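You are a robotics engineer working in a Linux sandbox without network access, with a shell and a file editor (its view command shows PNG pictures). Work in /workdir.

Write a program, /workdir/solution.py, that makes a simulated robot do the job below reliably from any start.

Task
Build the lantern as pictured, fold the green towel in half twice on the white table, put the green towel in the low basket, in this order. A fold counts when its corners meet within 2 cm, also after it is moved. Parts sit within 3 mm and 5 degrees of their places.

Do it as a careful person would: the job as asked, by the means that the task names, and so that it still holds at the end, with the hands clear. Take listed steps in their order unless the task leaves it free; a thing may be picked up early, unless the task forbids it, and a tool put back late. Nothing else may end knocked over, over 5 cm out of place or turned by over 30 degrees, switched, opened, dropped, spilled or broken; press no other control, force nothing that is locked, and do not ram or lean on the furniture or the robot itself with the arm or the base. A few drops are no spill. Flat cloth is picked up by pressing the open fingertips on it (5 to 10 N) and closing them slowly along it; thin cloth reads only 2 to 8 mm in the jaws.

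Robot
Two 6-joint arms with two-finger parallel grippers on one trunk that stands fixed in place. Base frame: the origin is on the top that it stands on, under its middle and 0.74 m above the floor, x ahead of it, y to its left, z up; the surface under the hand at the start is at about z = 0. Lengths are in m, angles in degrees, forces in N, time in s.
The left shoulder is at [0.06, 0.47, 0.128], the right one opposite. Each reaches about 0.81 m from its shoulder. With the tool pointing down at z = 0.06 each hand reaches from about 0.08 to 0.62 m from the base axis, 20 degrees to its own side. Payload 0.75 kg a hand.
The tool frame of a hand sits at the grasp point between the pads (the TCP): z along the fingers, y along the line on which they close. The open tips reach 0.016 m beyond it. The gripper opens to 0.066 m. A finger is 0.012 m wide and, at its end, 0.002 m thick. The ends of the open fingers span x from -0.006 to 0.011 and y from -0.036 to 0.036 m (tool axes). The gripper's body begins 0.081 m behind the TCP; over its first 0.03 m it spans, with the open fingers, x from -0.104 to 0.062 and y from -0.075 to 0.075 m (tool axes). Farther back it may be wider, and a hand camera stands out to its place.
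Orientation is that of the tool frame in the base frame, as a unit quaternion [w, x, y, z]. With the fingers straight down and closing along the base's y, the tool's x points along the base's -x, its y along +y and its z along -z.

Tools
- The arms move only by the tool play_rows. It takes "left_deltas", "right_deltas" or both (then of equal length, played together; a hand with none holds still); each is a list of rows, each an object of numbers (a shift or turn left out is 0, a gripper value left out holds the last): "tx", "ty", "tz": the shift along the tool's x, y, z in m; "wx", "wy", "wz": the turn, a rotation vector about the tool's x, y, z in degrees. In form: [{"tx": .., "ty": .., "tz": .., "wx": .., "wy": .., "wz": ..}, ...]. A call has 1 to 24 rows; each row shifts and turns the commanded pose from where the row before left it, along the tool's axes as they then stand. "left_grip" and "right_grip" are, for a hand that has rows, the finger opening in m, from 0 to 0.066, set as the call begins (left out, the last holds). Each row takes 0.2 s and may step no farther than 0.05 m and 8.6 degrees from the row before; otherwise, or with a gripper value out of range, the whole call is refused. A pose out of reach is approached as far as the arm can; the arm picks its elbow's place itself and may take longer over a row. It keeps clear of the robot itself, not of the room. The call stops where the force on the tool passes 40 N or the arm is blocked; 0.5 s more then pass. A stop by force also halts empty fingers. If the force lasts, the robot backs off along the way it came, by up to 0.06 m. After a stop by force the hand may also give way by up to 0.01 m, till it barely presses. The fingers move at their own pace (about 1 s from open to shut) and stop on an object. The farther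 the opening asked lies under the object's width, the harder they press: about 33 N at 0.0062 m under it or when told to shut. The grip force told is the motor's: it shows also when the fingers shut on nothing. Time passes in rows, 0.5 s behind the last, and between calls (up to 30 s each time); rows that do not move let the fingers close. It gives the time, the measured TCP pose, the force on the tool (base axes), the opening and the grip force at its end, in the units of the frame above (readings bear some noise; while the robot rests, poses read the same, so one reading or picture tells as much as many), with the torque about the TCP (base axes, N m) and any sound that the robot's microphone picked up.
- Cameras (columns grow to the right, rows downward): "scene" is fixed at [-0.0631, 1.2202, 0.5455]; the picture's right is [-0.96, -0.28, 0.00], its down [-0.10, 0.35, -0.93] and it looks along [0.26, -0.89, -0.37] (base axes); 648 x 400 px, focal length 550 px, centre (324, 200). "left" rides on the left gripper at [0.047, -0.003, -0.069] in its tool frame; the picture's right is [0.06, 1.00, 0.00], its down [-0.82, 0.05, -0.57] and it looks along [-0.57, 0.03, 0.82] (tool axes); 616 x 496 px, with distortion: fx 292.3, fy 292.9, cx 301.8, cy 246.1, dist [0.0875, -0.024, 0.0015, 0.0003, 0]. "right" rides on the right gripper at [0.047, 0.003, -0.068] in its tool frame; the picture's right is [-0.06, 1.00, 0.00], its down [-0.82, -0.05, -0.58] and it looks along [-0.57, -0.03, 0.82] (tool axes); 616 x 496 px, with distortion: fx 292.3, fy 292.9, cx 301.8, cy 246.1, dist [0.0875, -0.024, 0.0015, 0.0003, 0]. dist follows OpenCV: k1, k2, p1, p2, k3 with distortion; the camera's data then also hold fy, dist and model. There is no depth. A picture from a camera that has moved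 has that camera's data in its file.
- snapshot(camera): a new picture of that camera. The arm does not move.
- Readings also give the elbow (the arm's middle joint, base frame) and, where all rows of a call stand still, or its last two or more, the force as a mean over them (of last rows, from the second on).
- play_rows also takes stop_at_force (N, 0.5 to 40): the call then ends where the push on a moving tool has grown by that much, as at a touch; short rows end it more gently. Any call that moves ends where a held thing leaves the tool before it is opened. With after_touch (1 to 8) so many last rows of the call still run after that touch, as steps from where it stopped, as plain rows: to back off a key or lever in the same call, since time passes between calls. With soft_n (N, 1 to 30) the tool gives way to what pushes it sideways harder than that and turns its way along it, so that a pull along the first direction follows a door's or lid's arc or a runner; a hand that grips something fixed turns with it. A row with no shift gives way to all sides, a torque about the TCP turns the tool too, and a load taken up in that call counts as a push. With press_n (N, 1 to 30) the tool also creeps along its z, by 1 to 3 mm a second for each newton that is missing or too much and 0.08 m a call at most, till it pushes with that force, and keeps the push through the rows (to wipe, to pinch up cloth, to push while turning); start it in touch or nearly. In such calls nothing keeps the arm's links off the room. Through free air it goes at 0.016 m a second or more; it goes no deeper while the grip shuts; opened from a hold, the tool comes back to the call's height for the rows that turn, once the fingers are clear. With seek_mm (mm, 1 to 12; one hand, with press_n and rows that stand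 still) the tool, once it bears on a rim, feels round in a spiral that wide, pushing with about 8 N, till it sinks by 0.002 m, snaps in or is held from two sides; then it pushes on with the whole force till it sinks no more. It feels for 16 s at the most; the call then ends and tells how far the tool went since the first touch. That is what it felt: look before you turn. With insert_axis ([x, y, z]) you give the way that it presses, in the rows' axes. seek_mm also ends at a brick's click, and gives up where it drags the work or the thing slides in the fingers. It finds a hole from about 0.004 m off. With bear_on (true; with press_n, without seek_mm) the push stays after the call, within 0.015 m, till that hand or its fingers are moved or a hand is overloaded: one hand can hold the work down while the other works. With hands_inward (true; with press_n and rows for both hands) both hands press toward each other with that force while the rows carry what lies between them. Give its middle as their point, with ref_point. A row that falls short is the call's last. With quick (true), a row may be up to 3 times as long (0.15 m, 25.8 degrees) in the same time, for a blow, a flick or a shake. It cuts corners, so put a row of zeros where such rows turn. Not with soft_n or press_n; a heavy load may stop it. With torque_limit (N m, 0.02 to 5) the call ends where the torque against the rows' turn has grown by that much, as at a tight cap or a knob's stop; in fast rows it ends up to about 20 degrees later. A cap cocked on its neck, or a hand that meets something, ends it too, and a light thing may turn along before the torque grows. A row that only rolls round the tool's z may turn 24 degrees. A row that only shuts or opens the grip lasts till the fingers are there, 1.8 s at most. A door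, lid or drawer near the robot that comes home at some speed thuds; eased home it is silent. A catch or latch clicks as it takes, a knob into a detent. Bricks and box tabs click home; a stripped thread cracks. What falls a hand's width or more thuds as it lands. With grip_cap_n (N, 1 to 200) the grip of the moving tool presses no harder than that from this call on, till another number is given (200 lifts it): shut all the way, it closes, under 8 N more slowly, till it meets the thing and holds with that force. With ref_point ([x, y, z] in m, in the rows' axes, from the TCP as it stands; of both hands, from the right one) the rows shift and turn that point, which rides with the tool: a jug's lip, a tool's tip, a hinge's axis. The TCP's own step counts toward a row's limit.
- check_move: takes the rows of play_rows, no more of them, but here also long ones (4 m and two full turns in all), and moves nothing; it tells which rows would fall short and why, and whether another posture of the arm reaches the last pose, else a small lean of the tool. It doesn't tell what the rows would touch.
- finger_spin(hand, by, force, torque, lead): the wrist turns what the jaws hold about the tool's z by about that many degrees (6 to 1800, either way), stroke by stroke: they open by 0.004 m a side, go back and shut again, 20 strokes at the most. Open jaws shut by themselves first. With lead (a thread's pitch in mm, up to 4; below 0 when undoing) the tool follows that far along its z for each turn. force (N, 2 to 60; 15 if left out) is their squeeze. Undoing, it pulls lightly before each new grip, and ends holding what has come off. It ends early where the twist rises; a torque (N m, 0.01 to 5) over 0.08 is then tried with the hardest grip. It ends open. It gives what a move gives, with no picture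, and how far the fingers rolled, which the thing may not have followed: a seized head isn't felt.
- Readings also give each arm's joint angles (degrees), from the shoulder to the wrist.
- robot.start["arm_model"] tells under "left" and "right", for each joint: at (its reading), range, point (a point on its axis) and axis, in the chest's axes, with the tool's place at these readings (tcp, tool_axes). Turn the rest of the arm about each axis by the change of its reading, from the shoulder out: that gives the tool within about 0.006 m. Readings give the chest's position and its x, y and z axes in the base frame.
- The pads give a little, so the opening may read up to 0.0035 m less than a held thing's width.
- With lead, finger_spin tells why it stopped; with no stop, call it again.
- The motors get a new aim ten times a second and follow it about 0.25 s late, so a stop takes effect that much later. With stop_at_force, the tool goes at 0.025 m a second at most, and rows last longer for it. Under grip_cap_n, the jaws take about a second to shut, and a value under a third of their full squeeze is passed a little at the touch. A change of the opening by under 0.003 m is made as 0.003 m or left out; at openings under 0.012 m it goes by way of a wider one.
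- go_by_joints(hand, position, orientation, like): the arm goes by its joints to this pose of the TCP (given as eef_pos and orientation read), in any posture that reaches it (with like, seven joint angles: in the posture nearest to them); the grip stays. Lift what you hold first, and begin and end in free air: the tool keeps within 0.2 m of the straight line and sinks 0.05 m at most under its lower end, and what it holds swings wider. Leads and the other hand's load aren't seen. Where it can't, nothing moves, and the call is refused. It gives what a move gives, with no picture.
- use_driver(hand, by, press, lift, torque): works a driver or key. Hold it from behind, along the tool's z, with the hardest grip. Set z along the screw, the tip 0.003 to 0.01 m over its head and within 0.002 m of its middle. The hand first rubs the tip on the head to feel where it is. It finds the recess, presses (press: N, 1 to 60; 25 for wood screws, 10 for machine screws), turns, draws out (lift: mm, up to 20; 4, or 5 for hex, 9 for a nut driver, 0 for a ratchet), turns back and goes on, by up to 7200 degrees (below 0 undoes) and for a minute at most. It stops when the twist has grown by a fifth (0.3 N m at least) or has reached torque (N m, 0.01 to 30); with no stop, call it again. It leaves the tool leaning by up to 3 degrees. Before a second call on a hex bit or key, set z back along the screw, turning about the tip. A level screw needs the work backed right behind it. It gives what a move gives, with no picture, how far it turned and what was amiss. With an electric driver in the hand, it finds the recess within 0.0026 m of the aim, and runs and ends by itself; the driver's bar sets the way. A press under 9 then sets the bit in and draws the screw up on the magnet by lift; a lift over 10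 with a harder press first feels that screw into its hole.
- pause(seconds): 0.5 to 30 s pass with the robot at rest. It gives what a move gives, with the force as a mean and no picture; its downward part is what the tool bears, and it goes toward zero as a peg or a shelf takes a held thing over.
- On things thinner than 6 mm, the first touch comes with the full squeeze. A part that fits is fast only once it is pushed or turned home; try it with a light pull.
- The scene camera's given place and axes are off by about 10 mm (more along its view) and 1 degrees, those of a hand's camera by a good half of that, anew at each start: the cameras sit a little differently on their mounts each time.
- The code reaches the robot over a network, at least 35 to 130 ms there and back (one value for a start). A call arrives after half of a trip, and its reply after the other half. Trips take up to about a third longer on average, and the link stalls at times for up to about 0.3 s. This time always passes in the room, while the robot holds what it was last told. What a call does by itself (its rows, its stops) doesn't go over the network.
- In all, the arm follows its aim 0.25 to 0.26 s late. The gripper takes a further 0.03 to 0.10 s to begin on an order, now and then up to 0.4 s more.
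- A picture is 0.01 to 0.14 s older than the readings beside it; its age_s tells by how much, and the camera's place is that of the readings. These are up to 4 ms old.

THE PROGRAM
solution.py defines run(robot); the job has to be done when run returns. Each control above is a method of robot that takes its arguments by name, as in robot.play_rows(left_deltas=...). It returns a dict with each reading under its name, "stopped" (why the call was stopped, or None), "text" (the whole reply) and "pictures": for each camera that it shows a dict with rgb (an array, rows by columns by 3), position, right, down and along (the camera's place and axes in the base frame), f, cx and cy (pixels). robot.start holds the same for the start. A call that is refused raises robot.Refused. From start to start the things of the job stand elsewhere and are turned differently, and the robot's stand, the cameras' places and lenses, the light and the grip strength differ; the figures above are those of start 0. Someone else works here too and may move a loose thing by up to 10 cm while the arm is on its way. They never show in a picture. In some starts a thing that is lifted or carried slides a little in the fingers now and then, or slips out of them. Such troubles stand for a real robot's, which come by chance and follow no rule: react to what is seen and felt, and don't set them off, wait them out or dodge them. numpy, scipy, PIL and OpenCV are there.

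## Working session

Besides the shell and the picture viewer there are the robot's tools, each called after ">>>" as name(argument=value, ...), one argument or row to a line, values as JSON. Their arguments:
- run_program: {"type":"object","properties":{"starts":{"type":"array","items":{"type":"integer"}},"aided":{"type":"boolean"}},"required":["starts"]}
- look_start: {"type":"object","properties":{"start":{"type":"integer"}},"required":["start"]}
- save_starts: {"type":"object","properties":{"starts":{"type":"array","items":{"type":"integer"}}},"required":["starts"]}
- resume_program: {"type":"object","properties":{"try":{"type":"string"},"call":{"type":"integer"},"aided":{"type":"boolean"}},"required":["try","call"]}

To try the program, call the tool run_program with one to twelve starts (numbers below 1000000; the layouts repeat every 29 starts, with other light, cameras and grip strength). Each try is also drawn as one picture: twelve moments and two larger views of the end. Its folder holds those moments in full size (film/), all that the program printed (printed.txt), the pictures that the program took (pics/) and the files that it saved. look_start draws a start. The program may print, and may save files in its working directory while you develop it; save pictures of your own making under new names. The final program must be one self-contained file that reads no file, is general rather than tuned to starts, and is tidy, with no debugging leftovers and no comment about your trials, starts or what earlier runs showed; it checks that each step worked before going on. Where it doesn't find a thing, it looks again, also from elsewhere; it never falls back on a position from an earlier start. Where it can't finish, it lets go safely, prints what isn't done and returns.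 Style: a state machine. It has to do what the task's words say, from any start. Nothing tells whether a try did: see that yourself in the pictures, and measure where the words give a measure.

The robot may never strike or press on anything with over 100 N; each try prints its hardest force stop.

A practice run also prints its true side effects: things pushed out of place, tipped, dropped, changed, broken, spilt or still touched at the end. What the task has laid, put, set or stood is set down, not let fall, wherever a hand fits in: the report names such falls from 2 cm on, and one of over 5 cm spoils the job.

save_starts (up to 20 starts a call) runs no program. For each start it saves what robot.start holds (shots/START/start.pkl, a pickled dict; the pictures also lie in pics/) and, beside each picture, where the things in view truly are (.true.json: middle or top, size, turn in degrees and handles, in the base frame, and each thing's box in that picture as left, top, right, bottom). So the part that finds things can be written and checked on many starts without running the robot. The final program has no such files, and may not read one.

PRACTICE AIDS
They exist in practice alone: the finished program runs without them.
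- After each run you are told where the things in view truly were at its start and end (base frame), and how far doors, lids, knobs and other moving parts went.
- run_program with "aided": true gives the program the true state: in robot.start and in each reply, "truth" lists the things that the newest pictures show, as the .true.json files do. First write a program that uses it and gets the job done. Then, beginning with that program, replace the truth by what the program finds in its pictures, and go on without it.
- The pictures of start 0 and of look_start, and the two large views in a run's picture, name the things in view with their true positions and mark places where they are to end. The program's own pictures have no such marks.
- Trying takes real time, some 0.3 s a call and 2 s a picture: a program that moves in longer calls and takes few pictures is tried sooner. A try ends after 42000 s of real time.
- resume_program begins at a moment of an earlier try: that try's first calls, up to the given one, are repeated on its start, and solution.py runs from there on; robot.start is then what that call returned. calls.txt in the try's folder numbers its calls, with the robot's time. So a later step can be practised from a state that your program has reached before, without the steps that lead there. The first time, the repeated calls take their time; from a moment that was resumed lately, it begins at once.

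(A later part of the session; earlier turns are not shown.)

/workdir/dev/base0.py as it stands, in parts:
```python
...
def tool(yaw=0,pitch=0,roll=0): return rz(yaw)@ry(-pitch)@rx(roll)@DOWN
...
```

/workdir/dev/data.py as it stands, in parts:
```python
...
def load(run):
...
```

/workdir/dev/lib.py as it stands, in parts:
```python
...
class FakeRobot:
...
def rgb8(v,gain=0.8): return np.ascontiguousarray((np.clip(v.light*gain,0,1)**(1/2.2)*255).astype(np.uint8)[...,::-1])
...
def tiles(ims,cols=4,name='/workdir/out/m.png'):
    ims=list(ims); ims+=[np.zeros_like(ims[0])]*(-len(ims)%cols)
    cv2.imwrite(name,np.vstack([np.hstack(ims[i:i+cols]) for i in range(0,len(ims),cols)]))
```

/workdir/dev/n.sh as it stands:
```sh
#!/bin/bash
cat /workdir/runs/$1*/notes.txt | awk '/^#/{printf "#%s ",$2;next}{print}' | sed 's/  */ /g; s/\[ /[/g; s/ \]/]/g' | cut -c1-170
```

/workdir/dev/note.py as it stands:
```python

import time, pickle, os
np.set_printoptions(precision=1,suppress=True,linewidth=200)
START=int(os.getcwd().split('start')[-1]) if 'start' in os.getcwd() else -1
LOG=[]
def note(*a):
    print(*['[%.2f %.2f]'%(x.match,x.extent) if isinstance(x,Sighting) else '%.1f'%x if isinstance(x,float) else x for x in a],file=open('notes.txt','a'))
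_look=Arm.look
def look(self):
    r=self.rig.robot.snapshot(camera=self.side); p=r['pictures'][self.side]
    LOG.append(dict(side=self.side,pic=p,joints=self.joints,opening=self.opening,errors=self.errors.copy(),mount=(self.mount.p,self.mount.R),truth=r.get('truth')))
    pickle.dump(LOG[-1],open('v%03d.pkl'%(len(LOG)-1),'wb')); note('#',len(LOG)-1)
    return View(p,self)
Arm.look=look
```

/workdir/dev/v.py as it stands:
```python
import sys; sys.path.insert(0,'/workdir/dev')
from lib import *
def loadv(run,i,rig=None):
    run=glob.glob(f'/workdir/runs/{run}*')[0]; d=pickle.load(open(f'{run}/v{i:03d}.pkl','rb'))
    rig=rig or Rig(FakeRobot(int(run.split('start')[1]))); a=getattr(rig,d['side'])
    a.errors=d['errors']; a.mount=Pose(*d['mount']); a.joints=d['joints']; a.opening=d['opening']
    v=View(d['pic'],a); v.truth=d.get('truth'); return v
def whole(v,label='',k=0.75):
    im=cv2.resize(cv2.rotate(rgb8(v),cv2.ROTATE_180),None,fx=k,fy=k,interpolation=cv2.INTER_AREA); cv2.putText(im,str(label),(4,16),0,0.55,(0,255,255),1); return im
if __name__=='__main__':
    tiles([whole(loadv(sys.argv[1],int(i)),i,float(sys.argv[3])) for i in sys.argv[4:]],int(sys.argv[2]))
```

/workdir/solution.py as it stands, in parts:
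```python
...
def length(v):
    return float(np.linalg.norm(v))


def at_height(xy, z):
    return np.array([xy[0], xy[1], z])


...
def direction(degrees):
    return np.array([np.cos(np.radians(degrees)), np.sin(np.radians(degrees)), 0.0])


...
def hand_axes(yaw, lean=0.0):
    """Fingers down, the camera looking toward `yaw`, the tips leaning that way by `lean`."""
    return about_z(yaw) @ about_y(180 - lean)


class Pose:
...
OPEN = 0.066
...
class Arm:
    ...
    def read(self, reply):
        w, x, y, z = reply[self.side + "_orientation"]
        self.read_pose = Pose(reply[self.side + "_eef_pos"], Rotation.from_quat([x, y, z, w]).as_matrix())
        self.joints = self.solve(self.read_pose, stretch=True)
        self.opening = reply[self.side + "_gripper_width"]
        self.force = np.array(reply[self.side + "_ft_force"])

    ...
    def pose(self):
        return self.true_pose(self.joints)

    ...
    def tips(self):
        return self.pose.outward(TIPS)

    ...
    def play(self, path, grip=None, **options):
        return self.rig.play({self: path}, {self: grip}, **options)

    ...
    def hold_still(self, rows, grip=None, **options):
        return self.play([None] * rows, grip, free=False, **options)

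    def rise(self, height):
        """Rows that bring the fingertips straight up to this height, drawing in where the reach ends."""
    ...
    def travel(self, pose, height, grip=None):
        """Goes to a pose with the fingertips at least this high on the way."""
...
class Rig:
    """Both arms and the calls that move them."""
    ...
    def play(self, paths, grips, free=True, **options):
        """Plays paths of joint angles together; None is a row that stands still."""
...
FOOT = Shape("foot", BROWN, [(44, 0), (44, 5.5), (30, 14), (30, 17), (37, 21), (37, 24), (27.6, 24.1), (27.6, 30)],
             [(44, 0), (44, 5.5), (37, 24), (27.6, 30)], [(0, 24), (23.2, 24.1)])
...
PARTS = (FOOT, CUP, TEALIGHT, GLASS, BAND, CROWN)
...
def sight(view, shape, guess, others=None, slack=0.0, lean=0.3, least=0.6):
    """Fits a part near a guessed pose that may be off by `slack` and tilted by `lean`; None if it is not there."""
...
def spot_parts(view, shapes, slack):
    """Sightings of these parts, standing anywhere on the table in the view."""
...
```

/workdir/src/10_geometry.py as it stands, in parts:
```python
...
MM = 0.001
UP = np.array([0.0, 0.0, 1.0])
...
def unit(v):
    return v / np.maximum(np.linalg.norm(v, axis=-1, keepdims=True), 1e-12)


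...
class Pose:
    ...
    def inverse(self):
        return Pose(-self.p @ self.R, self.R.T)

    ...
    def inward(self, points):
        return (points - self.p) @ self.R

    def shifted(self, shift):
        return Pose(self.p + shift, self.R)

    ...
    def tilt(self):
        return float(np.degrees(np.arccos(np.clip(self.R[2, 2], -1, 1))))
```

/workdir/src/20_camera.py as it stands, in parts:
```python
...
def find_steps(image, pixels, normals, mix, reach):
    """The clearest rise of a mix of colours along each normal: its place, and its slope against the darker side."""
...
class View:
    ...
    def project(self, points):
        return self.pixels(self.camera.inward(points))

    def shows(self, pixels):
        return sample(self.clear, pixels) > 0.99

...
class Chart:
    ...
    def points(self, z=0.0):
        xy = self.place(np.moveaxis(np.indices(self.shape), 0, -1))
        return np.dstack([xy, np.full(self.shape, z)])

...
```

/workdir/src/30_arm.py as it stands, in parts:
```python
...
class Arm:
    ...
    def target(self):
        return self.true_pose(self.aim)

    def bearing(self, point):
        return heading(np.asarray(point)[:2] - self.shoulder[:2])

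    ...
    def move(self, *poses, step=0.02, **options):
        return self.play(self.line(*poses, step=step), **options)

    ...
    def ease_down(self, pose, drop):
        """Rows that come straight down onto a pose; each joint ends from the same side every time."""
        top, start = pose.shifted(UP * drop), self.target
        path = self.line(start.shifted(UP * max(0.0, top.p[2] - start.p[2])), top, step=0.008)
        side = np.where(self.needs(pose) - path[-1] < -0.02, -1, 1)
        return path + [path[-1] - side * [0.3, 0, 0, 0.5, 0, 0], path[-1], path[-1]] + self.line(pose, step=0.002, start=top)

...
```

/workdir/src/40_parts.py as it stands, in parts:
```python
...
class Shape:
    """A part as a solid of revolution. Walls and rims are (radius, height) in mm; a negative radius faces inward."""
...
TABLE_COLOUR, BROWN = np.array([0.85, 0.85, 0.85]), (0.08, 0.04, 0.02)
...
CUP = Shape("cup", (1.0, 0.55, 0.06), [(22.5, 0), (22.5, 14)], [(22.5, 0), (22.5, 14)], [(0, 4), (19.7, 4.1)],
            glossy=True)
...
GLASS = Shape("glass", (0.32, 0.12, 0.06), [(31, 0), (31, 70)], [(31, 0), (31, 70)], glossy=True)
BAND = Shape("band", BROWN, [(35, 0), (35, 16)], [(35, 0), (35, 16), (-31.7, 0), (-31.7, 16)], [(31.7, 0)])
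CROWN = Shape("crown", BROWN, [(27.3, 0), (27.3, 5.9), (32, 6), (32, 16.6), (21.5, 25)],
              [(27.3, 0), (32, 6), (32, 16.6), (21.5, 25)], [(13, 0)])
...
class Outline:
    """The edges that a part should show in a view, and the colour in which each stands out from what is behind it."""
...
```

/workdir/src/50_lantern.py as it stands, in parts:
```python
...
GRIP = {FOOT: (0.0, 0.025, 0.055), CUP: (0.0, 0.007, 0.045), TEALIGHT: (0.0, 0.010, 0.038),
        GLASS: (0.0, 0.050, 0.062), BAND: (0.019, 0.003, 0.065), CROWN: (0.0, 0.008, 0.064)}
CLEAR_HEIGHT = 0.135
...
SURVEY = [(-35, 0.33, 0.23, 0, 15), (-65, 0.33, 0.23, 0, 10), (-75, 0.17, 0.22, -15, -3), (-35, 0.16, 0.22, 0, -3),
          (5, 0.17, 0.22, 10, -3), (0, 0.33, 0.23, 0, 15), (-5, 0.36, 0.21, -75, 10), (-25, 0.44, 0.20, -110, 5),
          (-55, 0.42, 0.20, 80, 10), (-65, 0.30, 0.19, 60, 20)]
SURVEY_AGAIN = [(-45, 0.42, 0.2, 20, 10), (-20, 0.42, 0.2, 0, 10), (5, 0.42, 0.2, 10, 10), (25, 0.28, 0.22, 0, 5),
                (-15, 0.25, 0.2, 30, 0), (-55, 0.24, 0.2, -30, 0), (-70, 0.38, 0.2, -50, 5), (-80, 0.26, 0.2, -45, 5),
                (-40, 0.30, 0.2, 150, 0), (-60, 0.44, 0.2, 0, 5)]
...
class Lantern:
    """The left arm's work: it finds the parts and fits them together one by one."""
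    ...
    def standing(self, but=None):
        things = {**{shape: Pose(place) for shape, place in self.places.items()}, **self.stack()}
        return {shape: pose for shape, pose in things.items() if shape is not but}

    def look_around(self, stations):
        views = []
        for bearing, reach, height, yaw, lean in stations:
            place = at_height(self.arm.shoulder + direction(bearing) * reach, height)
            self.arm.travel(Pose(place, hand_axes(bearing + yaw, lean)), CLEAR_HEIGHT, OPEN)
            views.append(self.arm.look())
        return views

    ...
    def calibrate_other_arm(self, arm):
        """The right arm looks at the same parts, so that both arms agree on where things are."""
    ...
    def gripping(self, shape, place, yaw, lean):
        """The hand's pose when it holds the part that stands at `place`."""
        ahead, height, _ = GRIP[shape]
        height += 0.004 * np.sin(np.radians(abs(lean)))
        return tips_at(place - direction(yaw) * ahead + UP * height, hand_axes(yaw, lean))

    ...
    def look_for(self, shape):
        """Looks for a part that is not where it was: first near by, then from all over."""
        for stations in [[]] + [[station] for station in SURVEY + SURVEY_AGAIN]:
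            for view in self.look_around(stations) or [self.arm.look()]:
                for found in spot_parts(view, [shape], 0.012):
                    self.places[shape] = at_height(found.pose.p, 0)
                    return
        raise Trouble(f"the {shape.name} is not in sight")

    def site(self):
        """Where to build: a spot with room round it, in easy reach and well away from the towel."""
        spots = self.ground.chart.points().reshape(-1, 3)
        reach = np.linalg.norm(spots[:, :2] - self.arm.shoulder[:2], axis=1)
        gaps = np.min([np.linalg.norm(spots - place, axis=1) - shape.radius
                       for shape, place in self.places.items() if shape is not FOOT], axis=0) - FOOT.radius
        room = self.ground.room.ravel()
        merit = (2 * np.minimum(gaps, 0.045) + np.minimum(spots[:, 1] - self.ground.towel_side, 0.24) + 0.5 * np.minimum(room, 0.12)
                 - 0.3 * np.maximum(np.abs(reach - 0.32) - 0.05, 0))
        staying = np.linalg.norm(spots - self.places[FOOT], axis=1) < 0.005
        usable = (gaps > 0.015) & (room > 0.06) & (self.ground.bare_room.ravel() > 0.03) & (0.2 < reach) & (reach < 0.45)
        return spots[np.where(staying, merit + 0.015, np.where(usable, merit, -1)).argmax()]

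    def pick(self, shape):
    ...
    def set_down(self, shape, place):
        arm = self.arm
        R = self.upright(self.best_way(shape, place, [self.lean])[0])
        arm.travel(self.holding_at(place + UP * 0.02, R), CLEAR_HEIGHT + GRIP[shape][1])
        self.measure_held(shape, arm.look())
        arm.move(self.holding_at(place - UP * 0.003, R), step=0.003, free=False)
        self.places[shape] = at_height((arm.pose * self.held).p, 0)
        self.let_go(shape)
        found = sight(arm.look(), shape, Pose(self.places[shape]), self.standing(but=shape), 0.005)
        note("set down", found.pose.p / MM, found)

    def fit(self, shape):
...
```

>>> run_program(
  starts=[42],
)

```text
start 42: the program ran to its end; ended at 160 s after 93 calls; force stops 0; side effects: none; picture: runs/022_start42/film.png
truly, at the start (base frame, m): lantern foot middle [0.314, 0.181, 0.015], turned -98.0 degrees; lantern cup middle [0.3, 0.396, 0.007], turned 127.0 degrees; lantern tealight middle [0.38, 0.299, 0.009], turned 3.0 degrees; lantern glass middle [0.47, 0.228, 0.035], turned -88.0 degrees; lantern band middle [0.474, 0.323, 0.008], turned -30.0 degrees; lantern crown middle [0.202, 0.253, 0.013], turned -41.0 degrees; green towel middle [0.387, -0.113, 0.004], its own corners [[0.254, -0.347, 0.003], [0.395, -0.222, 0.008], [0.505, 0.129, 0.003], [0.418, -0.054, 0.008]], 81% lying open; white table top [0.35, -0.1, 0.0], turned -90.0 degrees; low basket top [0.399, -0.453, 0.004], turned -90.0 degrees; leaflet middle [0.648, -0.105, 0.133], turned -93.0 degrees; low basket middle [0.399, -0.453, 0.034], turned -90.0 degrees; laundry powder box middle [0.7, 0.25, 0.118], turned -90.0 degrees
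truly, at the end (base frame, m): lantern foot middle [0.408, 0.431, 0.015], turned -56.0 degrees; lantern cup middle [0.408, 0.431, 0.031], turned 138.0 degrees; lantern tealight middle [0.365, 0.362, 0.009], turned 1.0 degrees; lantern glass middle [0.47, 0.228, 0.035], turned -88.0 degrees; lantern band middle [0.474, 0.323, 0.008], turned -30.0 degrees; lantern crown middle [0.202, 0.253, 0.013], turned -41.0 degrees; green towel middle [0.387, -0.113, 0.004], its own corners [[0.254, -0.347, 0.003], [0.395, -0.222, 0.008], [0.505, 0.129, 0.003], [0.418, -0.054, 0.008]], 81% lying open; white table top [0.35, -0.1, 0.0], turned -90.0 degrees; low basket top [0.399, -0.453, 0.004], turned -90.0 degrees; parts bin middle [0.65, 0.46, 0.063], turned -90.0 degrees; low basket middle [0.399, -0.453, 0.034], turned -90.0 degrees; laundry powder box middle [0.7, 0.25, 0.118], turned -90.0 degrees; washing machine start button middle [0.213, 0.745, 0.021], slid to -0.0 (shut 0.0, open 0.002); leaflet middle [0.648, -0.105, 0.133], turned -93.0 degrees; parts bin middle [0.395, -0.66, 0.063], turned -90.0 degrees; lid middle [0.7, -0.45, 0.249], turned -90.0 degrees
truly, parts that move: washing machine start button slides from 0 (shut) to 2 (open) mm: -0 at the start, -0 to -0 on the way, -0 at the end
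[-1.9  0.2 -0.3]
[-3.4  1.5 -0.4]
[-5.6  3.2 -0.9]
survey 29.55450987815857 [ 0.  -0.2  0.6  3.2 -1.7 -1.7  1.3 -0.5  0.4  0.1  0.1 -0. ]
57.62603449821472 [-1.6 -0.2  0.5  3.2 -1.7 -1.7  1.3 -0.4  0.5  0.1  0.1 -0. ] [-0.2  0.2 -0.2 -1.6  2.3 -0.6  0.9  0.1  1.2 -0.   0.2 -0. ] {'foot': array([315.4, 180.1,   0. ]), 'cup': array([303.1, 395.4,   0. ]), 'tealight': array([382.1, 297.8,   0. ]), 'glass': array([471.6, 225.6,   0. ]), 'band': array([476.3, 321. ,   0. ]), 'crown': array([203.8, 252.4,   0. ])}
site [410. 430.   0.]
cup 109.80229020118713
the tealight has been moved
```

```bash
cd /workdir && dev/n.sh 022
```

```text
#0 #1 #2 #3 #4 #5 #6 #7 #8 #9 #10 #11 #12 #13 #14 #15 #16 pick foot -48.6 0 [314.9 180.4 -0.6] [1.00 1.00]
 miss [12. 0.7 -44.6]
#17 pick foot -48.6 0 [314.6 181. -0.4] [1.00 0.79]
 miss [0.7 -2.3 -0.2]
 miss [0. -0.8 -1.3]
 high -0.1 [1.3 -1.4 3.1]
gripped 53.0 [-0. 0.7 -0.4] [-0.8 -1.5 7.3]
#18 held [1.6 -0. 40.5] [0.8 -1.] [1.00 0.67] 53.0
#19 held [1.6 -0. 40.5] [0.6 0.8] [1.00 0.67] 53.0
#20 set down [410.4 429.4 -1.] [1.00 0.95]
#21 pick cup -17.0 0 [302.2 395.7 -1.] [0.90 0.90]
 miss [11.6 1.4 -48.]
#22 pick cup -17.0 0 [301.6 395.8 -1.2] [0.87 0.87]
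 miss [-1.7 0.2 0.3]
 high 0.3 [1.2 -1.1 3.3]
gripped 43.5 [-0.4 0.4 -0.9] [2.1 0.2 8.6]
#23 held [1.7 0.1 22.3] [-1.3 0.1] [0.97 0.76] 43.5
#24 foot [410.2 429.3 -0.6] [1.00 0.51]
held [1.6 0. 22.3] [-0.6 0.7] [1.00 0.77] 43.5
#25 foot [410.3 429.3 -0.5] [0.98 0.51]
held [1.6 0.1 22.4] [0.1 0.] [0.97 0.75] 43.5
peck [-0.3 0.2 -4.8] [1.1 0.2 2.8]
down [0.1 0.5 -0.9] [-2.2 0.3 11.6] 43.5
#26 #27 after [410.4 429.1 -0.9] [0.4 0.8 -0.9] 1.6 [0.99 0.72]
#28 pick tealight -28.1 0 [381.6 298.1 -0.9] [1.00 1.00]
 miss [12. 1.6 -47.]
#29 #30 #31 #32 #33 #34 #35 #36 #37 
```

```bash
cd /workdir && python3 - <<'E'
s=open('src/50_lantern.py').read()
s=s.replace('''    def site(self):''','''    def carrying_height(self, shape, goal):
        """How high the fingertips go on the way: only as high as it takes, in case the part should slip."""
        way = np.linspace(self.arm.tips[:2], goal[:2], 12)
        tops = [pose.p[2] + other.height for other, pose in self.standing(but=shape).items()
                if np.linalg.norm(way - pose.p[:2], axis=1).min() < 0.17]
        return max(tops + [0.02]) + 0.022 + GRIP[shape][1]

    def site(self):''')
s=s.replace("CLEAR_HEIGHT + GRIP[shape][1])\n        self.measure_held","self.carrying_height(shape, place))\n        self.measure_held")
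s=s.replace("CLEAR_HEIGHT + GRIP[shape][1])\n        view","self.carrying_height(shape, self.places[FOOT]))\n        view")
s=s.replace('''        for stations in [[]] + [[station] for station in SURVEY + SURVEY_AGAIN]:
            for view in self.look_around(stations) or [self.arm.look()]:
                for found in spot_parts(view, [shape], 0.012):
                    self.places[shape] = at_height(found.pose.p, 0)
                    return
''','''        arm, was = self.arm, self.places[shape]
        stations = sorted(SURVEY + SURVEY_AGAIN, key=lambda s: length(
            (arm.shoulder + direction(s[0]) * s[1] + direction(s[0] + s[3]) * 0.08 - was)[:2]))
        for station in stations:
            view, = self.look_around([station])
            found = spot_parts(view, [shape], 0.012)
            if shape is FOOT and self.fitted:
                found = [s for s in [sight(view, FOOT, Pose(was), slack=0.11)] if s and s.extent > 0.4 and abs(s.pose.p[2]) < 0.01]
            if found:
                self.places[shape] = at_height(found[0].pose.p, 0)
                return
''')
s=s.replace("first near by, then from all over","from near by, then from all over")
open('src/50_lantern.py','w').write(s)
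E
cat > src/90_job.py <<'E'


# ---------------------------------------------------------------- the job

class Job:
    """The state machine. Each state does one step and names the next; trouble leads to its fallback state."""

    FALLBACK = {"survey": "survey", "place_foot": "free_hand", "pick_part": "free_hand", "fit_part": "free_hand",
                "free_hand": "free_hand"}
    PATIENCE = 8                           # setbacks allowed for one part or one fold

    def __init__(self, robot):
        self.rig = Rig(robot)
        self.lantern = Lantern(self.rig)
        self.state, self.setbacks = "survey", 0
        self.parts = list(PARTS)           # still to be put in place

    def step(self):
        try:
            self.state = getattr(self, self.state)()
        except (Trouble, self.rig.robot.Refused) as trouble:
            print(f"{self.state}: {trouble}")
            self.setbacks += 1
            self.state = self.FALLBACK[self.state] if self.setbacks <= self.PATIENCE else None

    def park(self, arm, bearing, reach=0.24):
        arm.travel(Pose(at_height(arm.shoulder + direction(bearing) * reach, 0.24), hand_axes(bearing)), 0.2, OPEN)

    def survey(self):
        self.park(self.rig.right, 40)
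        self.lantern.survey()
        self.park(self.rig.left, 0)
        self.lantern.calibrate_other_arm(self.rig.right)
        self.park(self.rig.right, 40)
        return "place_foot"

    def next_part(self):
        self.parts.pop(0)
        self.setbacks = 0
        return "pick_part" if self.parts else None

    def place_foot(self):
        site = self.lantern.site()
        if length(site - self.lantern.places[FOOT]) > 0.01:
            self.lantern.pick(FOOT)
            self.lantern.set_down(FOOT, site)
        return self.next_part()

    def pick_part(self):
        self.lantern.pick(self.parts[0])
        return "fit_part"

    def fit_part(self):
        self.lantern.fit(self.parts[0])
        return self.next_part()

    def free_hand(self):
        arm = self.rig.left
        arm.hold_still(5, grip=OPEN)
        arm.play(arm.rise(CLEAR_HEIGHT))
        return "place_foot" if self.parts[0] is FOOT else "pick_part"


def run(robot):
    job = Job(robot)
    while job.state:
        job.step()
E
cat > dev/hooks.py <<'E'

import io
class Counted:
    def __init__(s,r,n): s.r=r; s.n=n; s.start=r.start; s.Refused=r.Refused
    def __getattr__(s,k):
        f=getattr(s.r,k)
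        def g(**kw):
            s.n+=1; out=f(**kw)
            if out.get('stopped'): note('STOPPED',s.n,out['stopped'])
            return out
        return g
class Pick(pickle.Pickler):
    def persistent_id(s,o):
        if isinstance(o,Counted): return ('robot',)
        if isinstance(o,Shape): return ('shape',o.name)
        if isinstance(o,View): return ('none',)
        if isinstance(o,type) and globals().get(o.__name__) is o: return ('class',o.__name__)
class Unpick(pickle.Unpickler):
    def persistent_load(s,p):
        return {'robot':lambda:s.robot,'shape':lambda:globals()[p[1].upper()],'none':lambda:None,'class':lambda:globals()[p[1]]}[p[0]]()
RESUME=None; UNTIL=None; PATCH=lambda job:None
def run(robot):
    if RESUME:
        import glob
        u=Unpick(open(glob.glob('/workdir/runs/%s*/ck%03d.pkl'%RESUME)[0],'rb')); u.robot=robot=Counted(robot,RESUME[1]); job=u.load()
    else:
        robot=Counted(robot,0); job=Job(robot)
    PATCH(job); t0=time.time()
    while job.state and job.state!=UNTIL:
        Pick(open('ck%03d.pkl'%robot.n,'wb')).dump(job); note('==',job.state,'call',robot.n,'real',int(time.time()-t0))
        job.step()
    Pick(open('ck%03d.pkl'%robot.n,'wb')).dump(job); note('== end',job.state,'call',robot.n,'real',int(time.time()-t0))
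E
cat > mk.sh <<'E'
#!/bin/bash
# usage: mk.sh [python lines]  builds the practice solution.py from src/*, the practice hooks and the given lines
cd /workdir; (cat src/*.py dev/note.py dev/hooks.py; for x in "$@"; do if [ -f "$x" ]; then cat "$x"; else echo "$x"; fi; done) > solution.py; python3 -c "import ast;ast.parse(open('/workdir/solution.py').read())" && wc -l solution.py
E
./mk.sh
```

```text
1185 solution.py
```

>>> run_program(
  starts=[13],
)

```text
start 13: the program ran to its end; ended at 279 s after 172 calls; force stops 0; side effects: none; picture: runs/023_start13/film.png
truly, at the start (base frame, m): lantern foot middle [0.314, 0.181, 0.015], turned -98.0 degrees; lantern cup middle [0.3, 0.396, 0.007], turned 127.0 degrees; lantern tealight middle [0.38, 0.299, 0.009], turned 3.0 degrees; lantern glass middle [0.47, 0.228, 0.035], turned -88.0 degrees; lantern band middle [0.474, 0.323, 0.008], turned -30.0 degrees; lantern crown middle [0.202, 0.253, 0.013], turned -41.0 degrees; green towel middle [0.387, -0.113, 0.004], its own corners [[0.254, -0.347, 0.003], [0.395, -0.222, 0.008], [0.505, 0.129, 0.003], [0.418, -0.054, 0.008]], 81% lying open; white table top [0.35, -0.1, 0.0], turned -90.0 degrees; low basket top [0.399, -0.453, 0.004], turned -90.0 degrees; leaflet middle [0.648, -0.105, 0.133], turned -93.0 degrees; low basket middle [0.399, -0.453, 0.034], turned -90.0 degrees; laundry powder box middle [0.7, 0.25, 0.118], turned -90.0 degrees
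truly, at the end (base frame, m): lantern foot middle [0.407, 0.429, 0.015], turned -56.0 degrees; lantern cup middle [0.407, 0.429, 0.031], turned 139.0 degrees; lantern tealight middle [0.407, 0.429, 0.037], turned 25.0 degrees; lantern glass middle [0.407, 0.429, 0.059], turned -63.0 degrees; lantern band middle [0.408, 0.429, 0.032], turned -6.0 degrees; lantern crown middle [0.408, 0.429, 0.1], turned 8.0 degrees; green towel middle [0.387, -0.113, 0.004], its own corners [[0.254, -0.347, 0.003], [0.395, -0.222, 0.008], [0.505, 0.129, 0.003], [0.418, -0.054, 0.008]], 81% lying open; white table top [0.35, -0.1, 0.0], turned -90.0 degrees; low basket top [0.399, -0.453, 0.004], turned -90.0 degrees; parts bin middle [0.65, 0.46, 0.063], turned -90.0 degrees; low basket middle [0.399, -0.453, 0.034], turned -90.0 degrees; laundry powder box middle [0.7, 0.25, 0.118], turned -90.0 degrees; parts bin middle [0.395, -0.66, 0.063], turned -90.0 degrees
truly, parts that move: washing machine start button slides from 0 (shut) to 2 (open) mm: -0 at the start, -0 to -0 on the way, -0 at the end
pick_part: the cup is not held as it should be
pick_part: the fingers have missed the band
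```

```bash
cd /workdir && dev/n.sh 023 | tail -n +22
```

```text
gripped 43.3 [0.6 0.5 0.1] [2.6 -0.3 8.7]
STOPPED 62 stopped in row 5 (left hand): the held thing left the tool; the commanded pose is now the measured one
#23 == free_hand call 63 real 95
== pick_part call 65 real 98
#24 pick cup -17.0 0 [304. 396.3 -0.3] [0.96 0.96]
 miss [13.2 1.6 -47.6]
#25 pick cup -17.0 0 [304.1 396.1 -1.] [0.96 0.96]
 miss [-0.2 -0.9 -1.2]
 high 0.4 [0.2 0.2 2.4]
gripped 43.3 [-0.7 0.4 0.3] [-1.9 0.7 3.6]
#26 held [2.1 0.1 23.8] [-0.6 0.2] [0.99 0.77] 43.3
== fit_part call 73 real 108
#27 foot [410.6 427.7 -1.1] [1.00 0.61]
held [2.1 0. 23.9] [0.3 0.5] [0.99 0.77] 43.3
#28 foot [410.4 428. -1.2] [1.00 0.58]
held [2. 0. 23.9] [-0.5 0.3] [1.00 0.78] 43.3
peck [-0.6 -0. -2.6] [1.4 -0.2 3.7]
down [-0. 0.3 -0.8] [0.5 0.2 9.7] 43.3
#29 #30 after [410.6 427.8 -1.3] [-0.1 0.3 -1.] 0.9 [1.00 0.67]
== pick_part call 83 real 122
#31 pick tealight -28.1 0 [383. 297.7 -1.] [1.00 1.00]
 miss [13.3 2.1 -47.4]
#32 pick tealight -28.1 0 [382.8 297.9 -0.9] [1.00 1.00]
 miss [0.1 -2.9 -0.5]
 miss [0. -0.8 -1.]
 high 0.2 [0.1 -0.3 2.8]
gripped 35.9 [1.9 -0.2 -0.] [1.4 -0.7 7.3]
#33 held [3.5 0. 27.2] [-1.1 0.3] [1.00 0.72] 35.9
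== fit_part call 92 real 134
#34 foot [410.5 427.8 -0.8] [1.00 0.67]
held [3.5 -0.2 27.3] [-0.2 1.1] [0.98 0.71] 35.9
#35 foot [410.4 427.9 -1.3] [1.00 0.64]
held [3.4 -0.2 27.2] [-0.1 0.8] [0.97 0.70] 35.9
peck [0.1 1.3 -2.9] [-0.7 0.7 9.5]
down [0.5 0.6 -1.1] [-1.3 0.8 11.] 35.7
#36 #37 after [409.7 428.2 -1.5] [0.1 -0.3 0.5] 0.3 [1.00 1.00]
== pick_part call 102 real 150
#38 pick glass -30.7 0 [472.1 226.1 -1.1] [1.00 1.00]
 miss [11. 2.5 -45.4]
#39 pick glass -30.7 0 [472. 226. -1.8] [1.00 0.97]
 miss [0. -1.7 0.1]
 miss [-0.9 -1.1 -0.1]
 miss [0.5 -1. -0.6]
 miss [0.6 0.9 -1.3]
 miss [-0.9 -0.5 1.3]
 high -0.7 [1.7 -0.3 3.6]
gripped 60.2 [-1. 1.2 -1.2] [3. -2. 8.7]
#40 held [1.2 -0.1 65.2] [0.4 -0.2] [1.00 0.84] 60.2
== fit_part call 114 real 168
#41 foot [410. 428. -1.2] [0.98 0.51]
held [-0.1 -0.2 65.6] [-0.7 0.6] [0.78 0.66] 60.2
#42 foot [409.9 428.3 -1.] [0.98 0.50]
held [0.9 0.2 65.3] [0.7 -0.1] [0.86 0.72] 60.2
peck [1. 0.6 -5.] [-0.2 -0.5 1.6]
down [1.4 0.7 -0.1] [-3.2 0.1 15.7] 60.2
#43 #44 after [410.2 428.5 -1.2] [1.9 1.7 -0.7] 1.6 [0.96 0.82]
== pick_part call 124 real 184
#45 pick band 30.4 5 [477.3 322. -1.6] [0.80 0.80]
 miss [13.5 1. -46.3]
#46 pick band 30.4 5 [477.3 321.7 -2.3] [0.75 0.75]
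 miss [-2.2 -0.8 -3.3]
 miss [-0.5 -0.1 -0.6]
 high 0.9 [-6.3 1.9 0.6]
gripped 0.0 [0.3 -1.9 0.4] [-2.8 1.8 1.5]
== free_hand call 131 real 194
== pick_part call 133 real 196
#47 pick band -19.6 0 [500.2 333.1 -1.8] [0.86 0.86]
 miss [25.5 17.8 -49.8]
#48 pick band -19.6 0 [500.1 333.1 -2.2] [0.82 0.82]
 miss [0.6 0.2 0.9]
 high 0.7 [-6.4 1.9 -0.7]
gripped 64.8 [-0.2 -0.7 0.8] [-4. 2.4 0.6]
#49 held [-15. -0.1 19.9] [-0.4 0.2] [0.96 0.85] 64.8
== fit_part call 141 real 207
#50 foot [410.7 428.3 -1.] [1.00 0.56]
glass [411.9 428.6 91.8] [-0. 0.] [0.91 0.51]
held [-16.8 0.2 20.6] [1.6 -0.5] [0.89 0.79] 63.9
#51 foot [410.2 428.3 -0.7] [1.00 0.57]
glass [411. 428.6 92.3] [-0. 0.2] [0.92 0.53]
held [-16.9 0.2 20.7] [-0.2 0.2] [0.88 0.78] 63.9
peck [0.8 0. -3.7] [0.2 0.2 2.4]
down [1.2 -1.3 -1.5] [-2.7 0. 10.6] 63.9
#52 #53 after [411. 427.9 -0.9] [-1.3 -0.5 -2.] 1.6 [0.44 0.11]
== pick_part call 152 real 229
#54 pick crown -56.5 0 [204.3 252.1 -0.4] [0.83 0.83]
 miss [12.4 -2.6 -46.5]
#55 pick crown -56.5 0 [203.9 252.6 -0.1] [0.83 0.83]
 miss [-0. -1.6 1.3]
 miss [1.2 -0.8 1.4]
 miss [0.1 -0.3 -0.6]
 high 0.2 [0.2 -1.3 3.]
gripped 60.9 [0.7 0.5 -0.1] [0. 0.2 2.9]
#56 held [2.5 0. 24.2] [-0.1 -0.3] [0.96 0.79] 60.9
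== fit_part call 162 real 242
#57 foot [410.8 428. -1.] [1.00 0.46]
held [2.5 0.1 28.2] [1. 0.9] [0.83 0.55] 60.9
#58 foot [410.6 428.1 -0.6] [1.00 0.49]
glass [411.4 427.4 103.7] [-0.1 -0.1] [0.80 0.41]
held [2.5 0.1 28.2] [-0.1 0.3] [0.69 0.54] 60.9
peck [0.1 0.9 -4.1] [0.9 -0.8 1.8]
down [0.8 0.7 -1.4] [0.5 -0.5 7.9] 60.9
#59 #60 after [410.7 428.1 -1.6] [1.8 0.1 -0.8] 1.6 [0.94 0.77]
== end None call 172 real 258
```

```bash
cd /workdir && python3 dev/v.py 023 3 0.8 41 44 48 49 51 52 53 58 60; cat > dev/t_rims.py <<'E'
import sys; sys.path.insert(0,'dev')
from v import *
P={FOOT:[('023',[16,17],[.3149,.1804]),('022',[16,17],[.3149,.1804])],CUP:[('023',[24,25],[.304,.396]),('022',[21,22],[.302,.3957]),('018',[16,17,18,19],[.302,.395])],
 GLASS:[('023',[38,39],[.472,.226]),('018',[46],[.471,.225])],BAND:[('023',[45,46],[.4773,.322]),('023',[47,48],[.5,.333])],CROWN:[('023',[54,55],[.204,.252])]}
for sh,L in P.items():
    D=[]
    for run,ii,xy in L:
        for i in ii:
            v=loadv(run,i); s=sight(v,sh,Pose(at_height(xy,0)),slack=0.003,least=0.3); o=Outline(v,sh,s.pose,{})
            f,c=find_steps(v.light,o.pixels,o.normals,o.mix,3); ok=v.shows(o.pixels)&(c>(0.008 if sh.glossy else 0.04)*o.strength)
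            r=np.hypot(*o.points[:,:2].T); k=np.argmin(np.abs(r[:,None]-np.abs(sh.rims[:,0]))+np.abs(o.points[:,2:]-sh.rims[:,1]),1)
            D.append((v,s.pose.p,o.points[ok],k[ok],f[ok],o.normals[ok]))
    n=len(sh.rims)
    def res(x):
        d=x[:2*n].reshape(n,2)*MM; out=[]
        for j,(v,p,pts,k,f,nr) in enumerate(D):
            q=pts+unit(pts*[1,1,0])*d[k,:1]+UP*d[k,1:]; e=x[2*n+3*j:2*n+3*j+3]
            out+=[((v.project(q+at_height(p,-0.0007)+e*MM)-f)*nr).sum(1)/0.4,[e[2]/0.1]]
        return np.concatenate(out+[x[:2*n]/np.tile([0.3,0.3],n)])
    r=least_squares(res,np.zeros(2*n+3*len(D)),loss='soft_l1'); print(sh.name,(np.abs(sh.rims)*1e3+r.x[:2*n].reshape(n,2)).round(1).tolist(),np.bincount(np.concatenate([d[3] for d in D])),np.median(np.abs(r.fun)).round(2))
E
python3 dev/t_rims.py
```

```text
foot [[44.1, 0.9], [44.1, 5.5], [37.1, 23.5], [27.6, 30.0]] [ 46 186 161] 0.4
cup [[22.3, -1.0], [22.6, 13.5]] [252 525] 0.38
glass [[31.0, 0.7], [31.0, 69.7]] [118 272] 0.4
band [[34.5, -1.3], [34.9, 15.3], [31.7, 0.1], [31.5, 14.8]] [106 247 153  91] 0.38
crown [[27.3, 0.0], [32.1, 14.0], [32.3, 16.5], [21.5, 25.0]] [  0  43 141] 0.29
```

View /workdir/out/m.png

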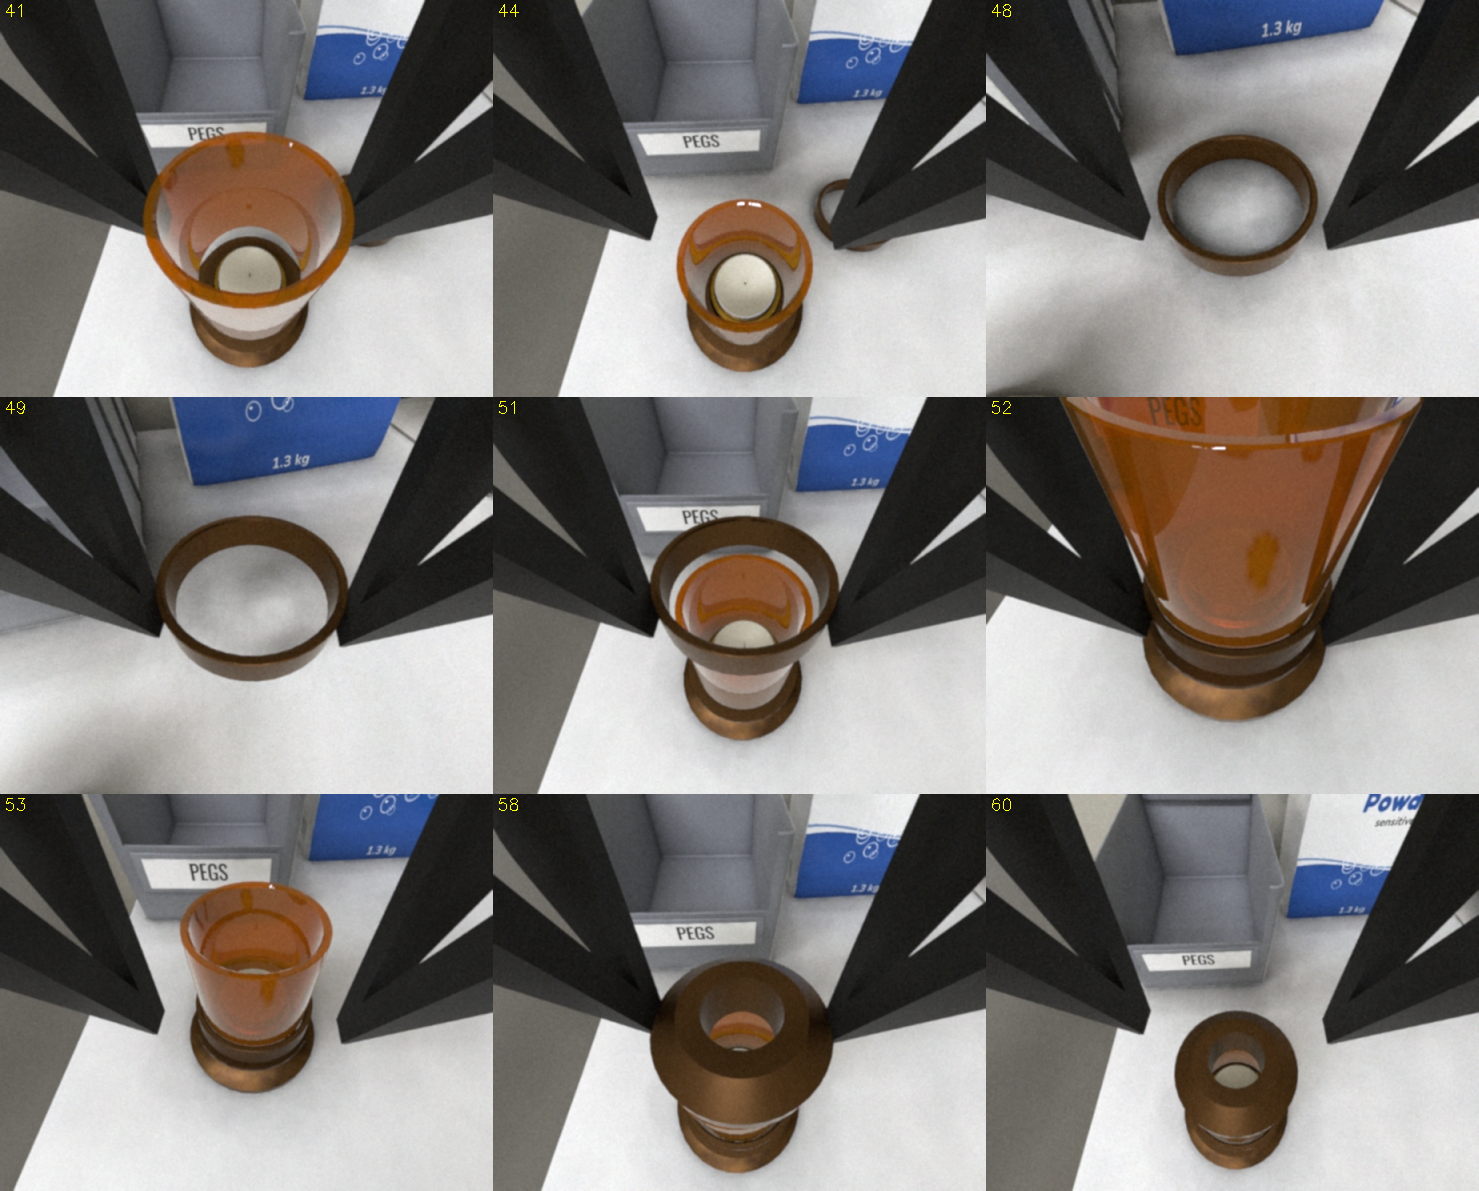

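```bash
cd /workdir && cat > dev/exp_band.py <<'E'
RESUME=('023',124)
def PATCH(job):
    lan=job.lantern; arm=lan.arm; place=lan.places[BAND]; home=np.array([0.36,0.26,0]); moved=False; k=0
    for lean,push,cap in [(0,6,10),(0,6,10),(0,6,200),(15,6,10),(15,6,200),(0,6,5),(25,6,10),(0,2,10),(0,6,18)]:
      for rep in range(3):
        k+=1; yaw=arm.bearing(place)+(k*37%50-25)
        g=lambda p:lan.gripping(BAND,p,yaw,lean)
        arm.travel(g(place+UP*0.02)*Pose([0.012,0,-0.04]),0.08,OPEN)
        v=arm.look(); f=sight(v,BAND,Pose(place),{},0.02,least=0.5) or (spot_parts(v,[BAND],0.012)+[None])[0]
        if not f: print('lost'); job.state=None; return
        place=f.pose.p; d=direction(yaw)*MM
        arm.play(arm.ease_down(g(place+UP*0.017-5*d),0.005))
        arm.move(g(place-5*d),g(place+(3+push)*d),step=0.003,free=False)
        arm.hold_still(7,grip=0,grip_cap_n=cap); w=[arm.opening]
        arm.move(arm.target.shifted(UP*0.02),step=0.005); w.append(arm.opening)
        arm.hold_still(24); w.append(arm.opening); held=None
        if w[-1]>0.05:
            v=arm.look(); f=sight(v,BAND,Pose(place+UP*0.02+push*d),{},0.008,lean=3,least=0.4)
            if f: held=(v.tool.inverse()*f.pose).p; tilt=f.pose.tilt()
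            place=at_height(arm.tips,0)+19*d
            to=home if length(place-home)>0.03 else place
            arm.travel(g(to+UP*0.01),0.1 if not moved else 0.03); moved=True; w.append(arm.opening); arm.move(g(to-UP*0.001),step=0.003,free=False); place=to
        print(lean,push,cap,np.array(w)*1e3,held is not None and (held*1e3,round(tilt,1)))
        arm.hold_still(5,grip=OPEN,grip_cap_n=200); arm.move(arm.target.shifted(-10*d),arm.target.shifted(-10*d+UP*0.04),step=0.008)
    job.state=None
E
./mk.sh dev/exp_band.py; python3 - <<'E'
import sys; sys.path.insert(0,'/workdir/dev')
from v import *
ims=[]; L=[]
for run in('022','023'):
  for i in range(16):
    v=loadv(run,i); w=loadv(run,16) ; p=np.array([.204,.252,.012]); c=v.camera.inward(p); uv=v.project(p[None])
    if v.shows(uv)[0]: L.append((v.camera.p[2]/length(v.camera.p-p),run,i,length(c)))
L.sort(); print(L[:4])
for e,run,i,d in L[:4]:
    v=loadv(run,i); s=spot_parts(v,[CROWN],0.08); uv=v.project((s[0].pose.p if s else np.array([.204,.252,.012]))[None])[0]
    ims.append(cv2.resize(cv2.rotate(cv2.getRectSubPix(rgb8(v,2.0),(110,110),tuple(map(float,uv))),cv2.ROTATE_180),(330,330),interpolation=cv2.INTER_CUBIC))
tiles(ims)
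E
```

```text
1210 solution.py
[(np.float64(0.3256771032594215), '022', 15, 0.5548489643585324), (np.float64(0.3313567224733736), '023', 15, 0.5573671485274166), (np.float64(0.4787838597924816), '023', 10, 0.590860968687303), (np.float64(0.4817251742366808), '022', 10, 0.5942344088665416)]
```

>>> resume_program(
  try="023_start13",
  call=124,
)

```text
start 13: the program ran to its end; ended at 228 s after 15 calls; force stops 0; side effects: lantern band is still touched; picture: runs/024_start13/film.png
truly, at the start (base frame, m): lantern foot middle [0.314, 0.181, 0.015], turned -98.0 degrees; lantern cup middle [0.3, 0.396, 0.007], turned 127.0 degrees; lantern tealight middle [0.38, 0.299, 0.009], turned 3.0 degrees; lantern glass middle [0.47, 0.228, 0.035], turned -88.0 degrees; lantern band middle [0.474, 0.323, 0.008], turned -30.0 degrees; lantern crown middle [0.202, 0.253, 0.013], turned -41.0 degrees; green towel middle [0.387, -0.113, 0.004], its own corners [[0.254, -0.347, 0.003], [0.395, -0.222, 0.008], [0.505, 0.129, 0.003], [0.418, -0.054, 0.008]], 81% lying open; white table top [0.35, -0.1, 0.0], turned -90.0 degrees; low basket top [0.399, -0.453, 0.004], turned -90.0 degrees; leaflet middle [0.648, -0.105, 0.133], turned -93.0 degrees; low basket middle [0.399, -0.453, 0.034], turned -90.0 degrees; laundry powder box middle [0.7, 0.25, 0.118], turned -90.0 degrees
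truly, at the end (base frame, m): lantern foot middle [0.406, 0.429, 0.015], turned -56.0 degrees; lantern glass middle [0.407, 0.43, 0.059], turned -63.0 degrees; lantern band middle [0.349, 0.267, 0.069], turned -58.0 degrees; lantern crown middle [0.202, 0.253, 0.013], turned -41.0 degrees; green towel middle [0.387, -0.113, 0.004], its own corners [[0.254, -0.347, 0.003], [0.395, -0.222, 0.008], [0.505, 0.129, 0.003], [0.418, -0.054, 0.008]], 81% lying open; white table top [0.35, -0.1, 0.0], turned -90.0 degrees; low basket top [0.399, -0.453, 0.004], turned -90.0 degrees; low basket middle [0.399, -0.453, 0.034], turned -90.0 degrees; laundry powder box middle [0.7, 0.25, 0.118], turned -90.0 degrees; parts bin middle [0.65, 0.46, 0.063], turned -90.0 degrees; parts bin middle [0.395, -0.66, 0.063], turned -90.0 degrees
0 6 10 [65.3 65.3 65.3 64.3] (array([-14.4,   0.1,  19.5]), 0.9)
lost
```

View /workdir/out/m.png

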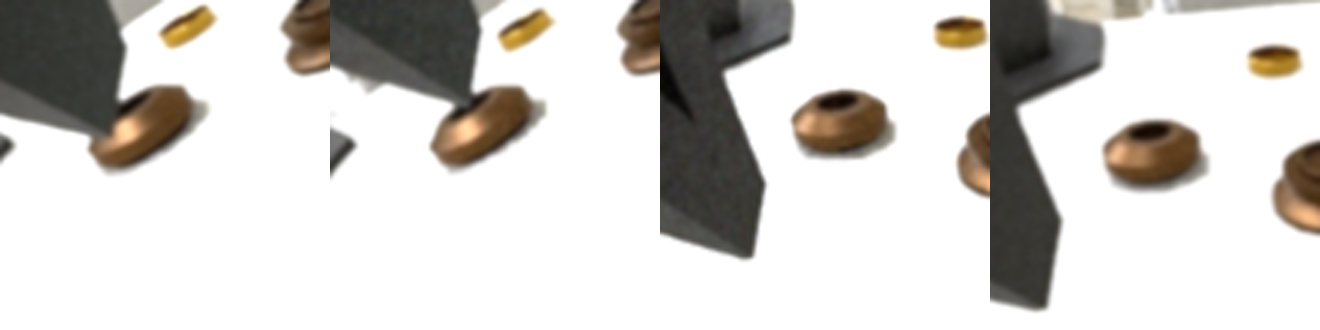

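```bash
cd /workdir && cat runs/024_start13/calls.txt | tail -16 | tr '\n' ';'; python3 - <<'E'
import sys; sys.path.insert(0,'/workdir/dev')
from v import *
V=[loadv('024',i) for i in range(3)]; print([v.opening for v in V]); tiles([whole(v,i) for i,v in enumerate(V)],3)
D=[]; sh=Shape("crown", BROWN, [(27.3, 0), (27.3, 5.9), (29.5, 6), (32, 14), (32, 16.6), (21.5, 25)],[(27.3, 0), (29.5, 6), (32,14),(32, 16.6), (21.5, 25)], [(13, 0)])
for run in('022','023','018'):
  rig=Rig(FakeRobot(13)); cal=[loadv(run,16,rig)]; e,m=rig.left.errors,rig.left.mount
  for i in list(range(10))+([54,55] if run=='023' else []):
    v=loadv(run,i,rig); rig.left.errors,rig.left.mount=e,m; v.place()
    s=sight(v,sh,Pose([.204,.252,0]),slack=0.004,least=0.5)
    if s and s.extent>0.7:
        o=Outline(v,sh,s.pose,{}); f,c=find_steps(v.light,o.pixels,o.normals,o.mix,3); ok=v.shows(o.pixels)&(c>0.04*o.strength)
        r=np.hypot(*o.points[:,:2].T); k=np.argmin(np.abs(r[:,None]-np.abs(sh.rims[:,0]))+np.abs(o.points[:,2:]-sh.rims[:,1]),1)
        D.append((v,s.pose.p,o.points[ok],k[ok],f[ok],o.normals[ok])); print(run,i,round(np.degrees(np.arccos(unit(v.camera.p-s.pose.p)[2]))),s.pose.p*1e3,round(s.match,2))
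n=5
def res(x):
    d=x[:2*n].reshape(n,2)*MM; out=[]
    for j,(v,p,pts,k,f,nr) in enumerate(D):
        q=pts+unit(pts*[1,1,0])*d[k,:1]+UP*d[k,1:]; e=x[2*n+3*j:2*n+3*j+3]
        out+=[((v.project(q+np.array([.204,.2523,-0.0005])+e*MM)-f)*nr).sum(1)/0.4,e/0.1]
    return np.concatenate(out+[x[:2*n]/1])
r=least_squares(res,np.zeros(2*n+3*len(D)),loss='soft_l1'); print((np.abs(sh.rims)*1e3+r.x[:2*n].reshape(n,2)).round(1).tolist(),np.bincount(np.concatenate([d[3] for d in D])))
E
```

```text
124 199.4 s snapshot;125 201.2 s play_rows;126 201.3 s snapshot;127 204.6 s play_rows;128 207.4 s play_rows;129 209.6 s play_rows;130 211.2 s play_rows;131 216.0 s play_rows;132 217.2 s play_rows;133 217.3 s snapshot;134 220.6 s play_rows;135 222.2 s play_rows;136 223.8 s play_rows;137 226.0 s play_rows;138 228.0 s play_rows;139 228.1 s snapshot;[0.066, 0.0653, 0.0638]
022 2 24 [200.86 255.17   5.47] 0.76
023 2 26 [200.92 255.52   6.16] 0.76
023 54 19 [204.06 252.53   0.2 ] 1.0
023 55 21 [203.89 252.63  -0.06] 1.0
018 2 23 [200.54 254.48   5.55] 0.75
[[29.7, -0.2], [31.8, 5.6], [32.0, 8.4], [32.3, 16.1], [21.5, 25.0]] [ 19  47 171 327]
```

View /workdir/out/m.png

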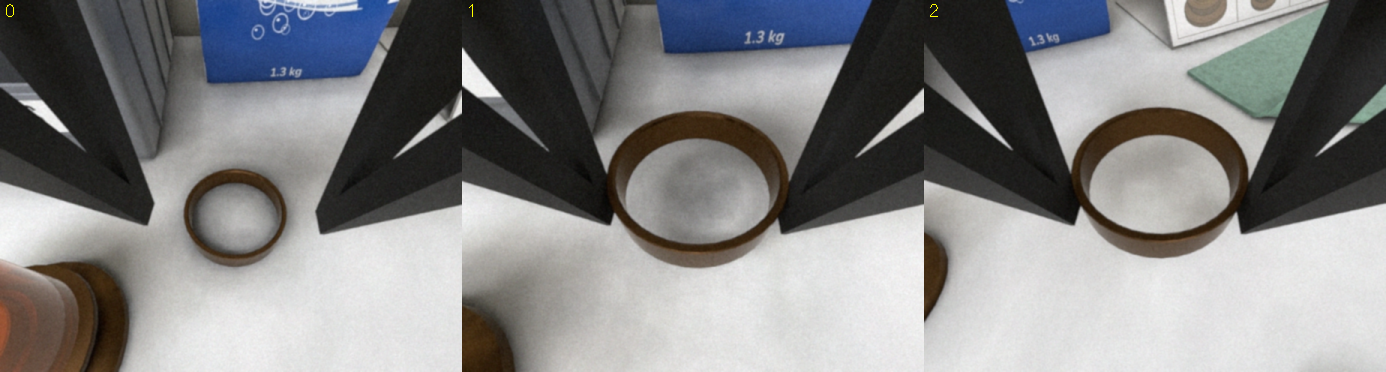

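```bash
cd /workdir && python3 - <<'E'
s=open('dev/exp_band.py').read()
s=s.replace("arm.hold_still(5,grip=OPEN,grip_cap_n=200); arm.move","""w=[arm.opening]
        for j in range(4):
            arm.hold_still(4,grip=OPEN,**({'grip_cap_n':200} if j else {})); w.append(arm.opening)
            if arm.opening>0.0657: break
        print('    release',np.array(w)*1e3); arm.move""")
open('dev/exp_band.py','w').write(s)
E
./mk.sh dev/exp_band.py
```

```text
1214 solution.py
```

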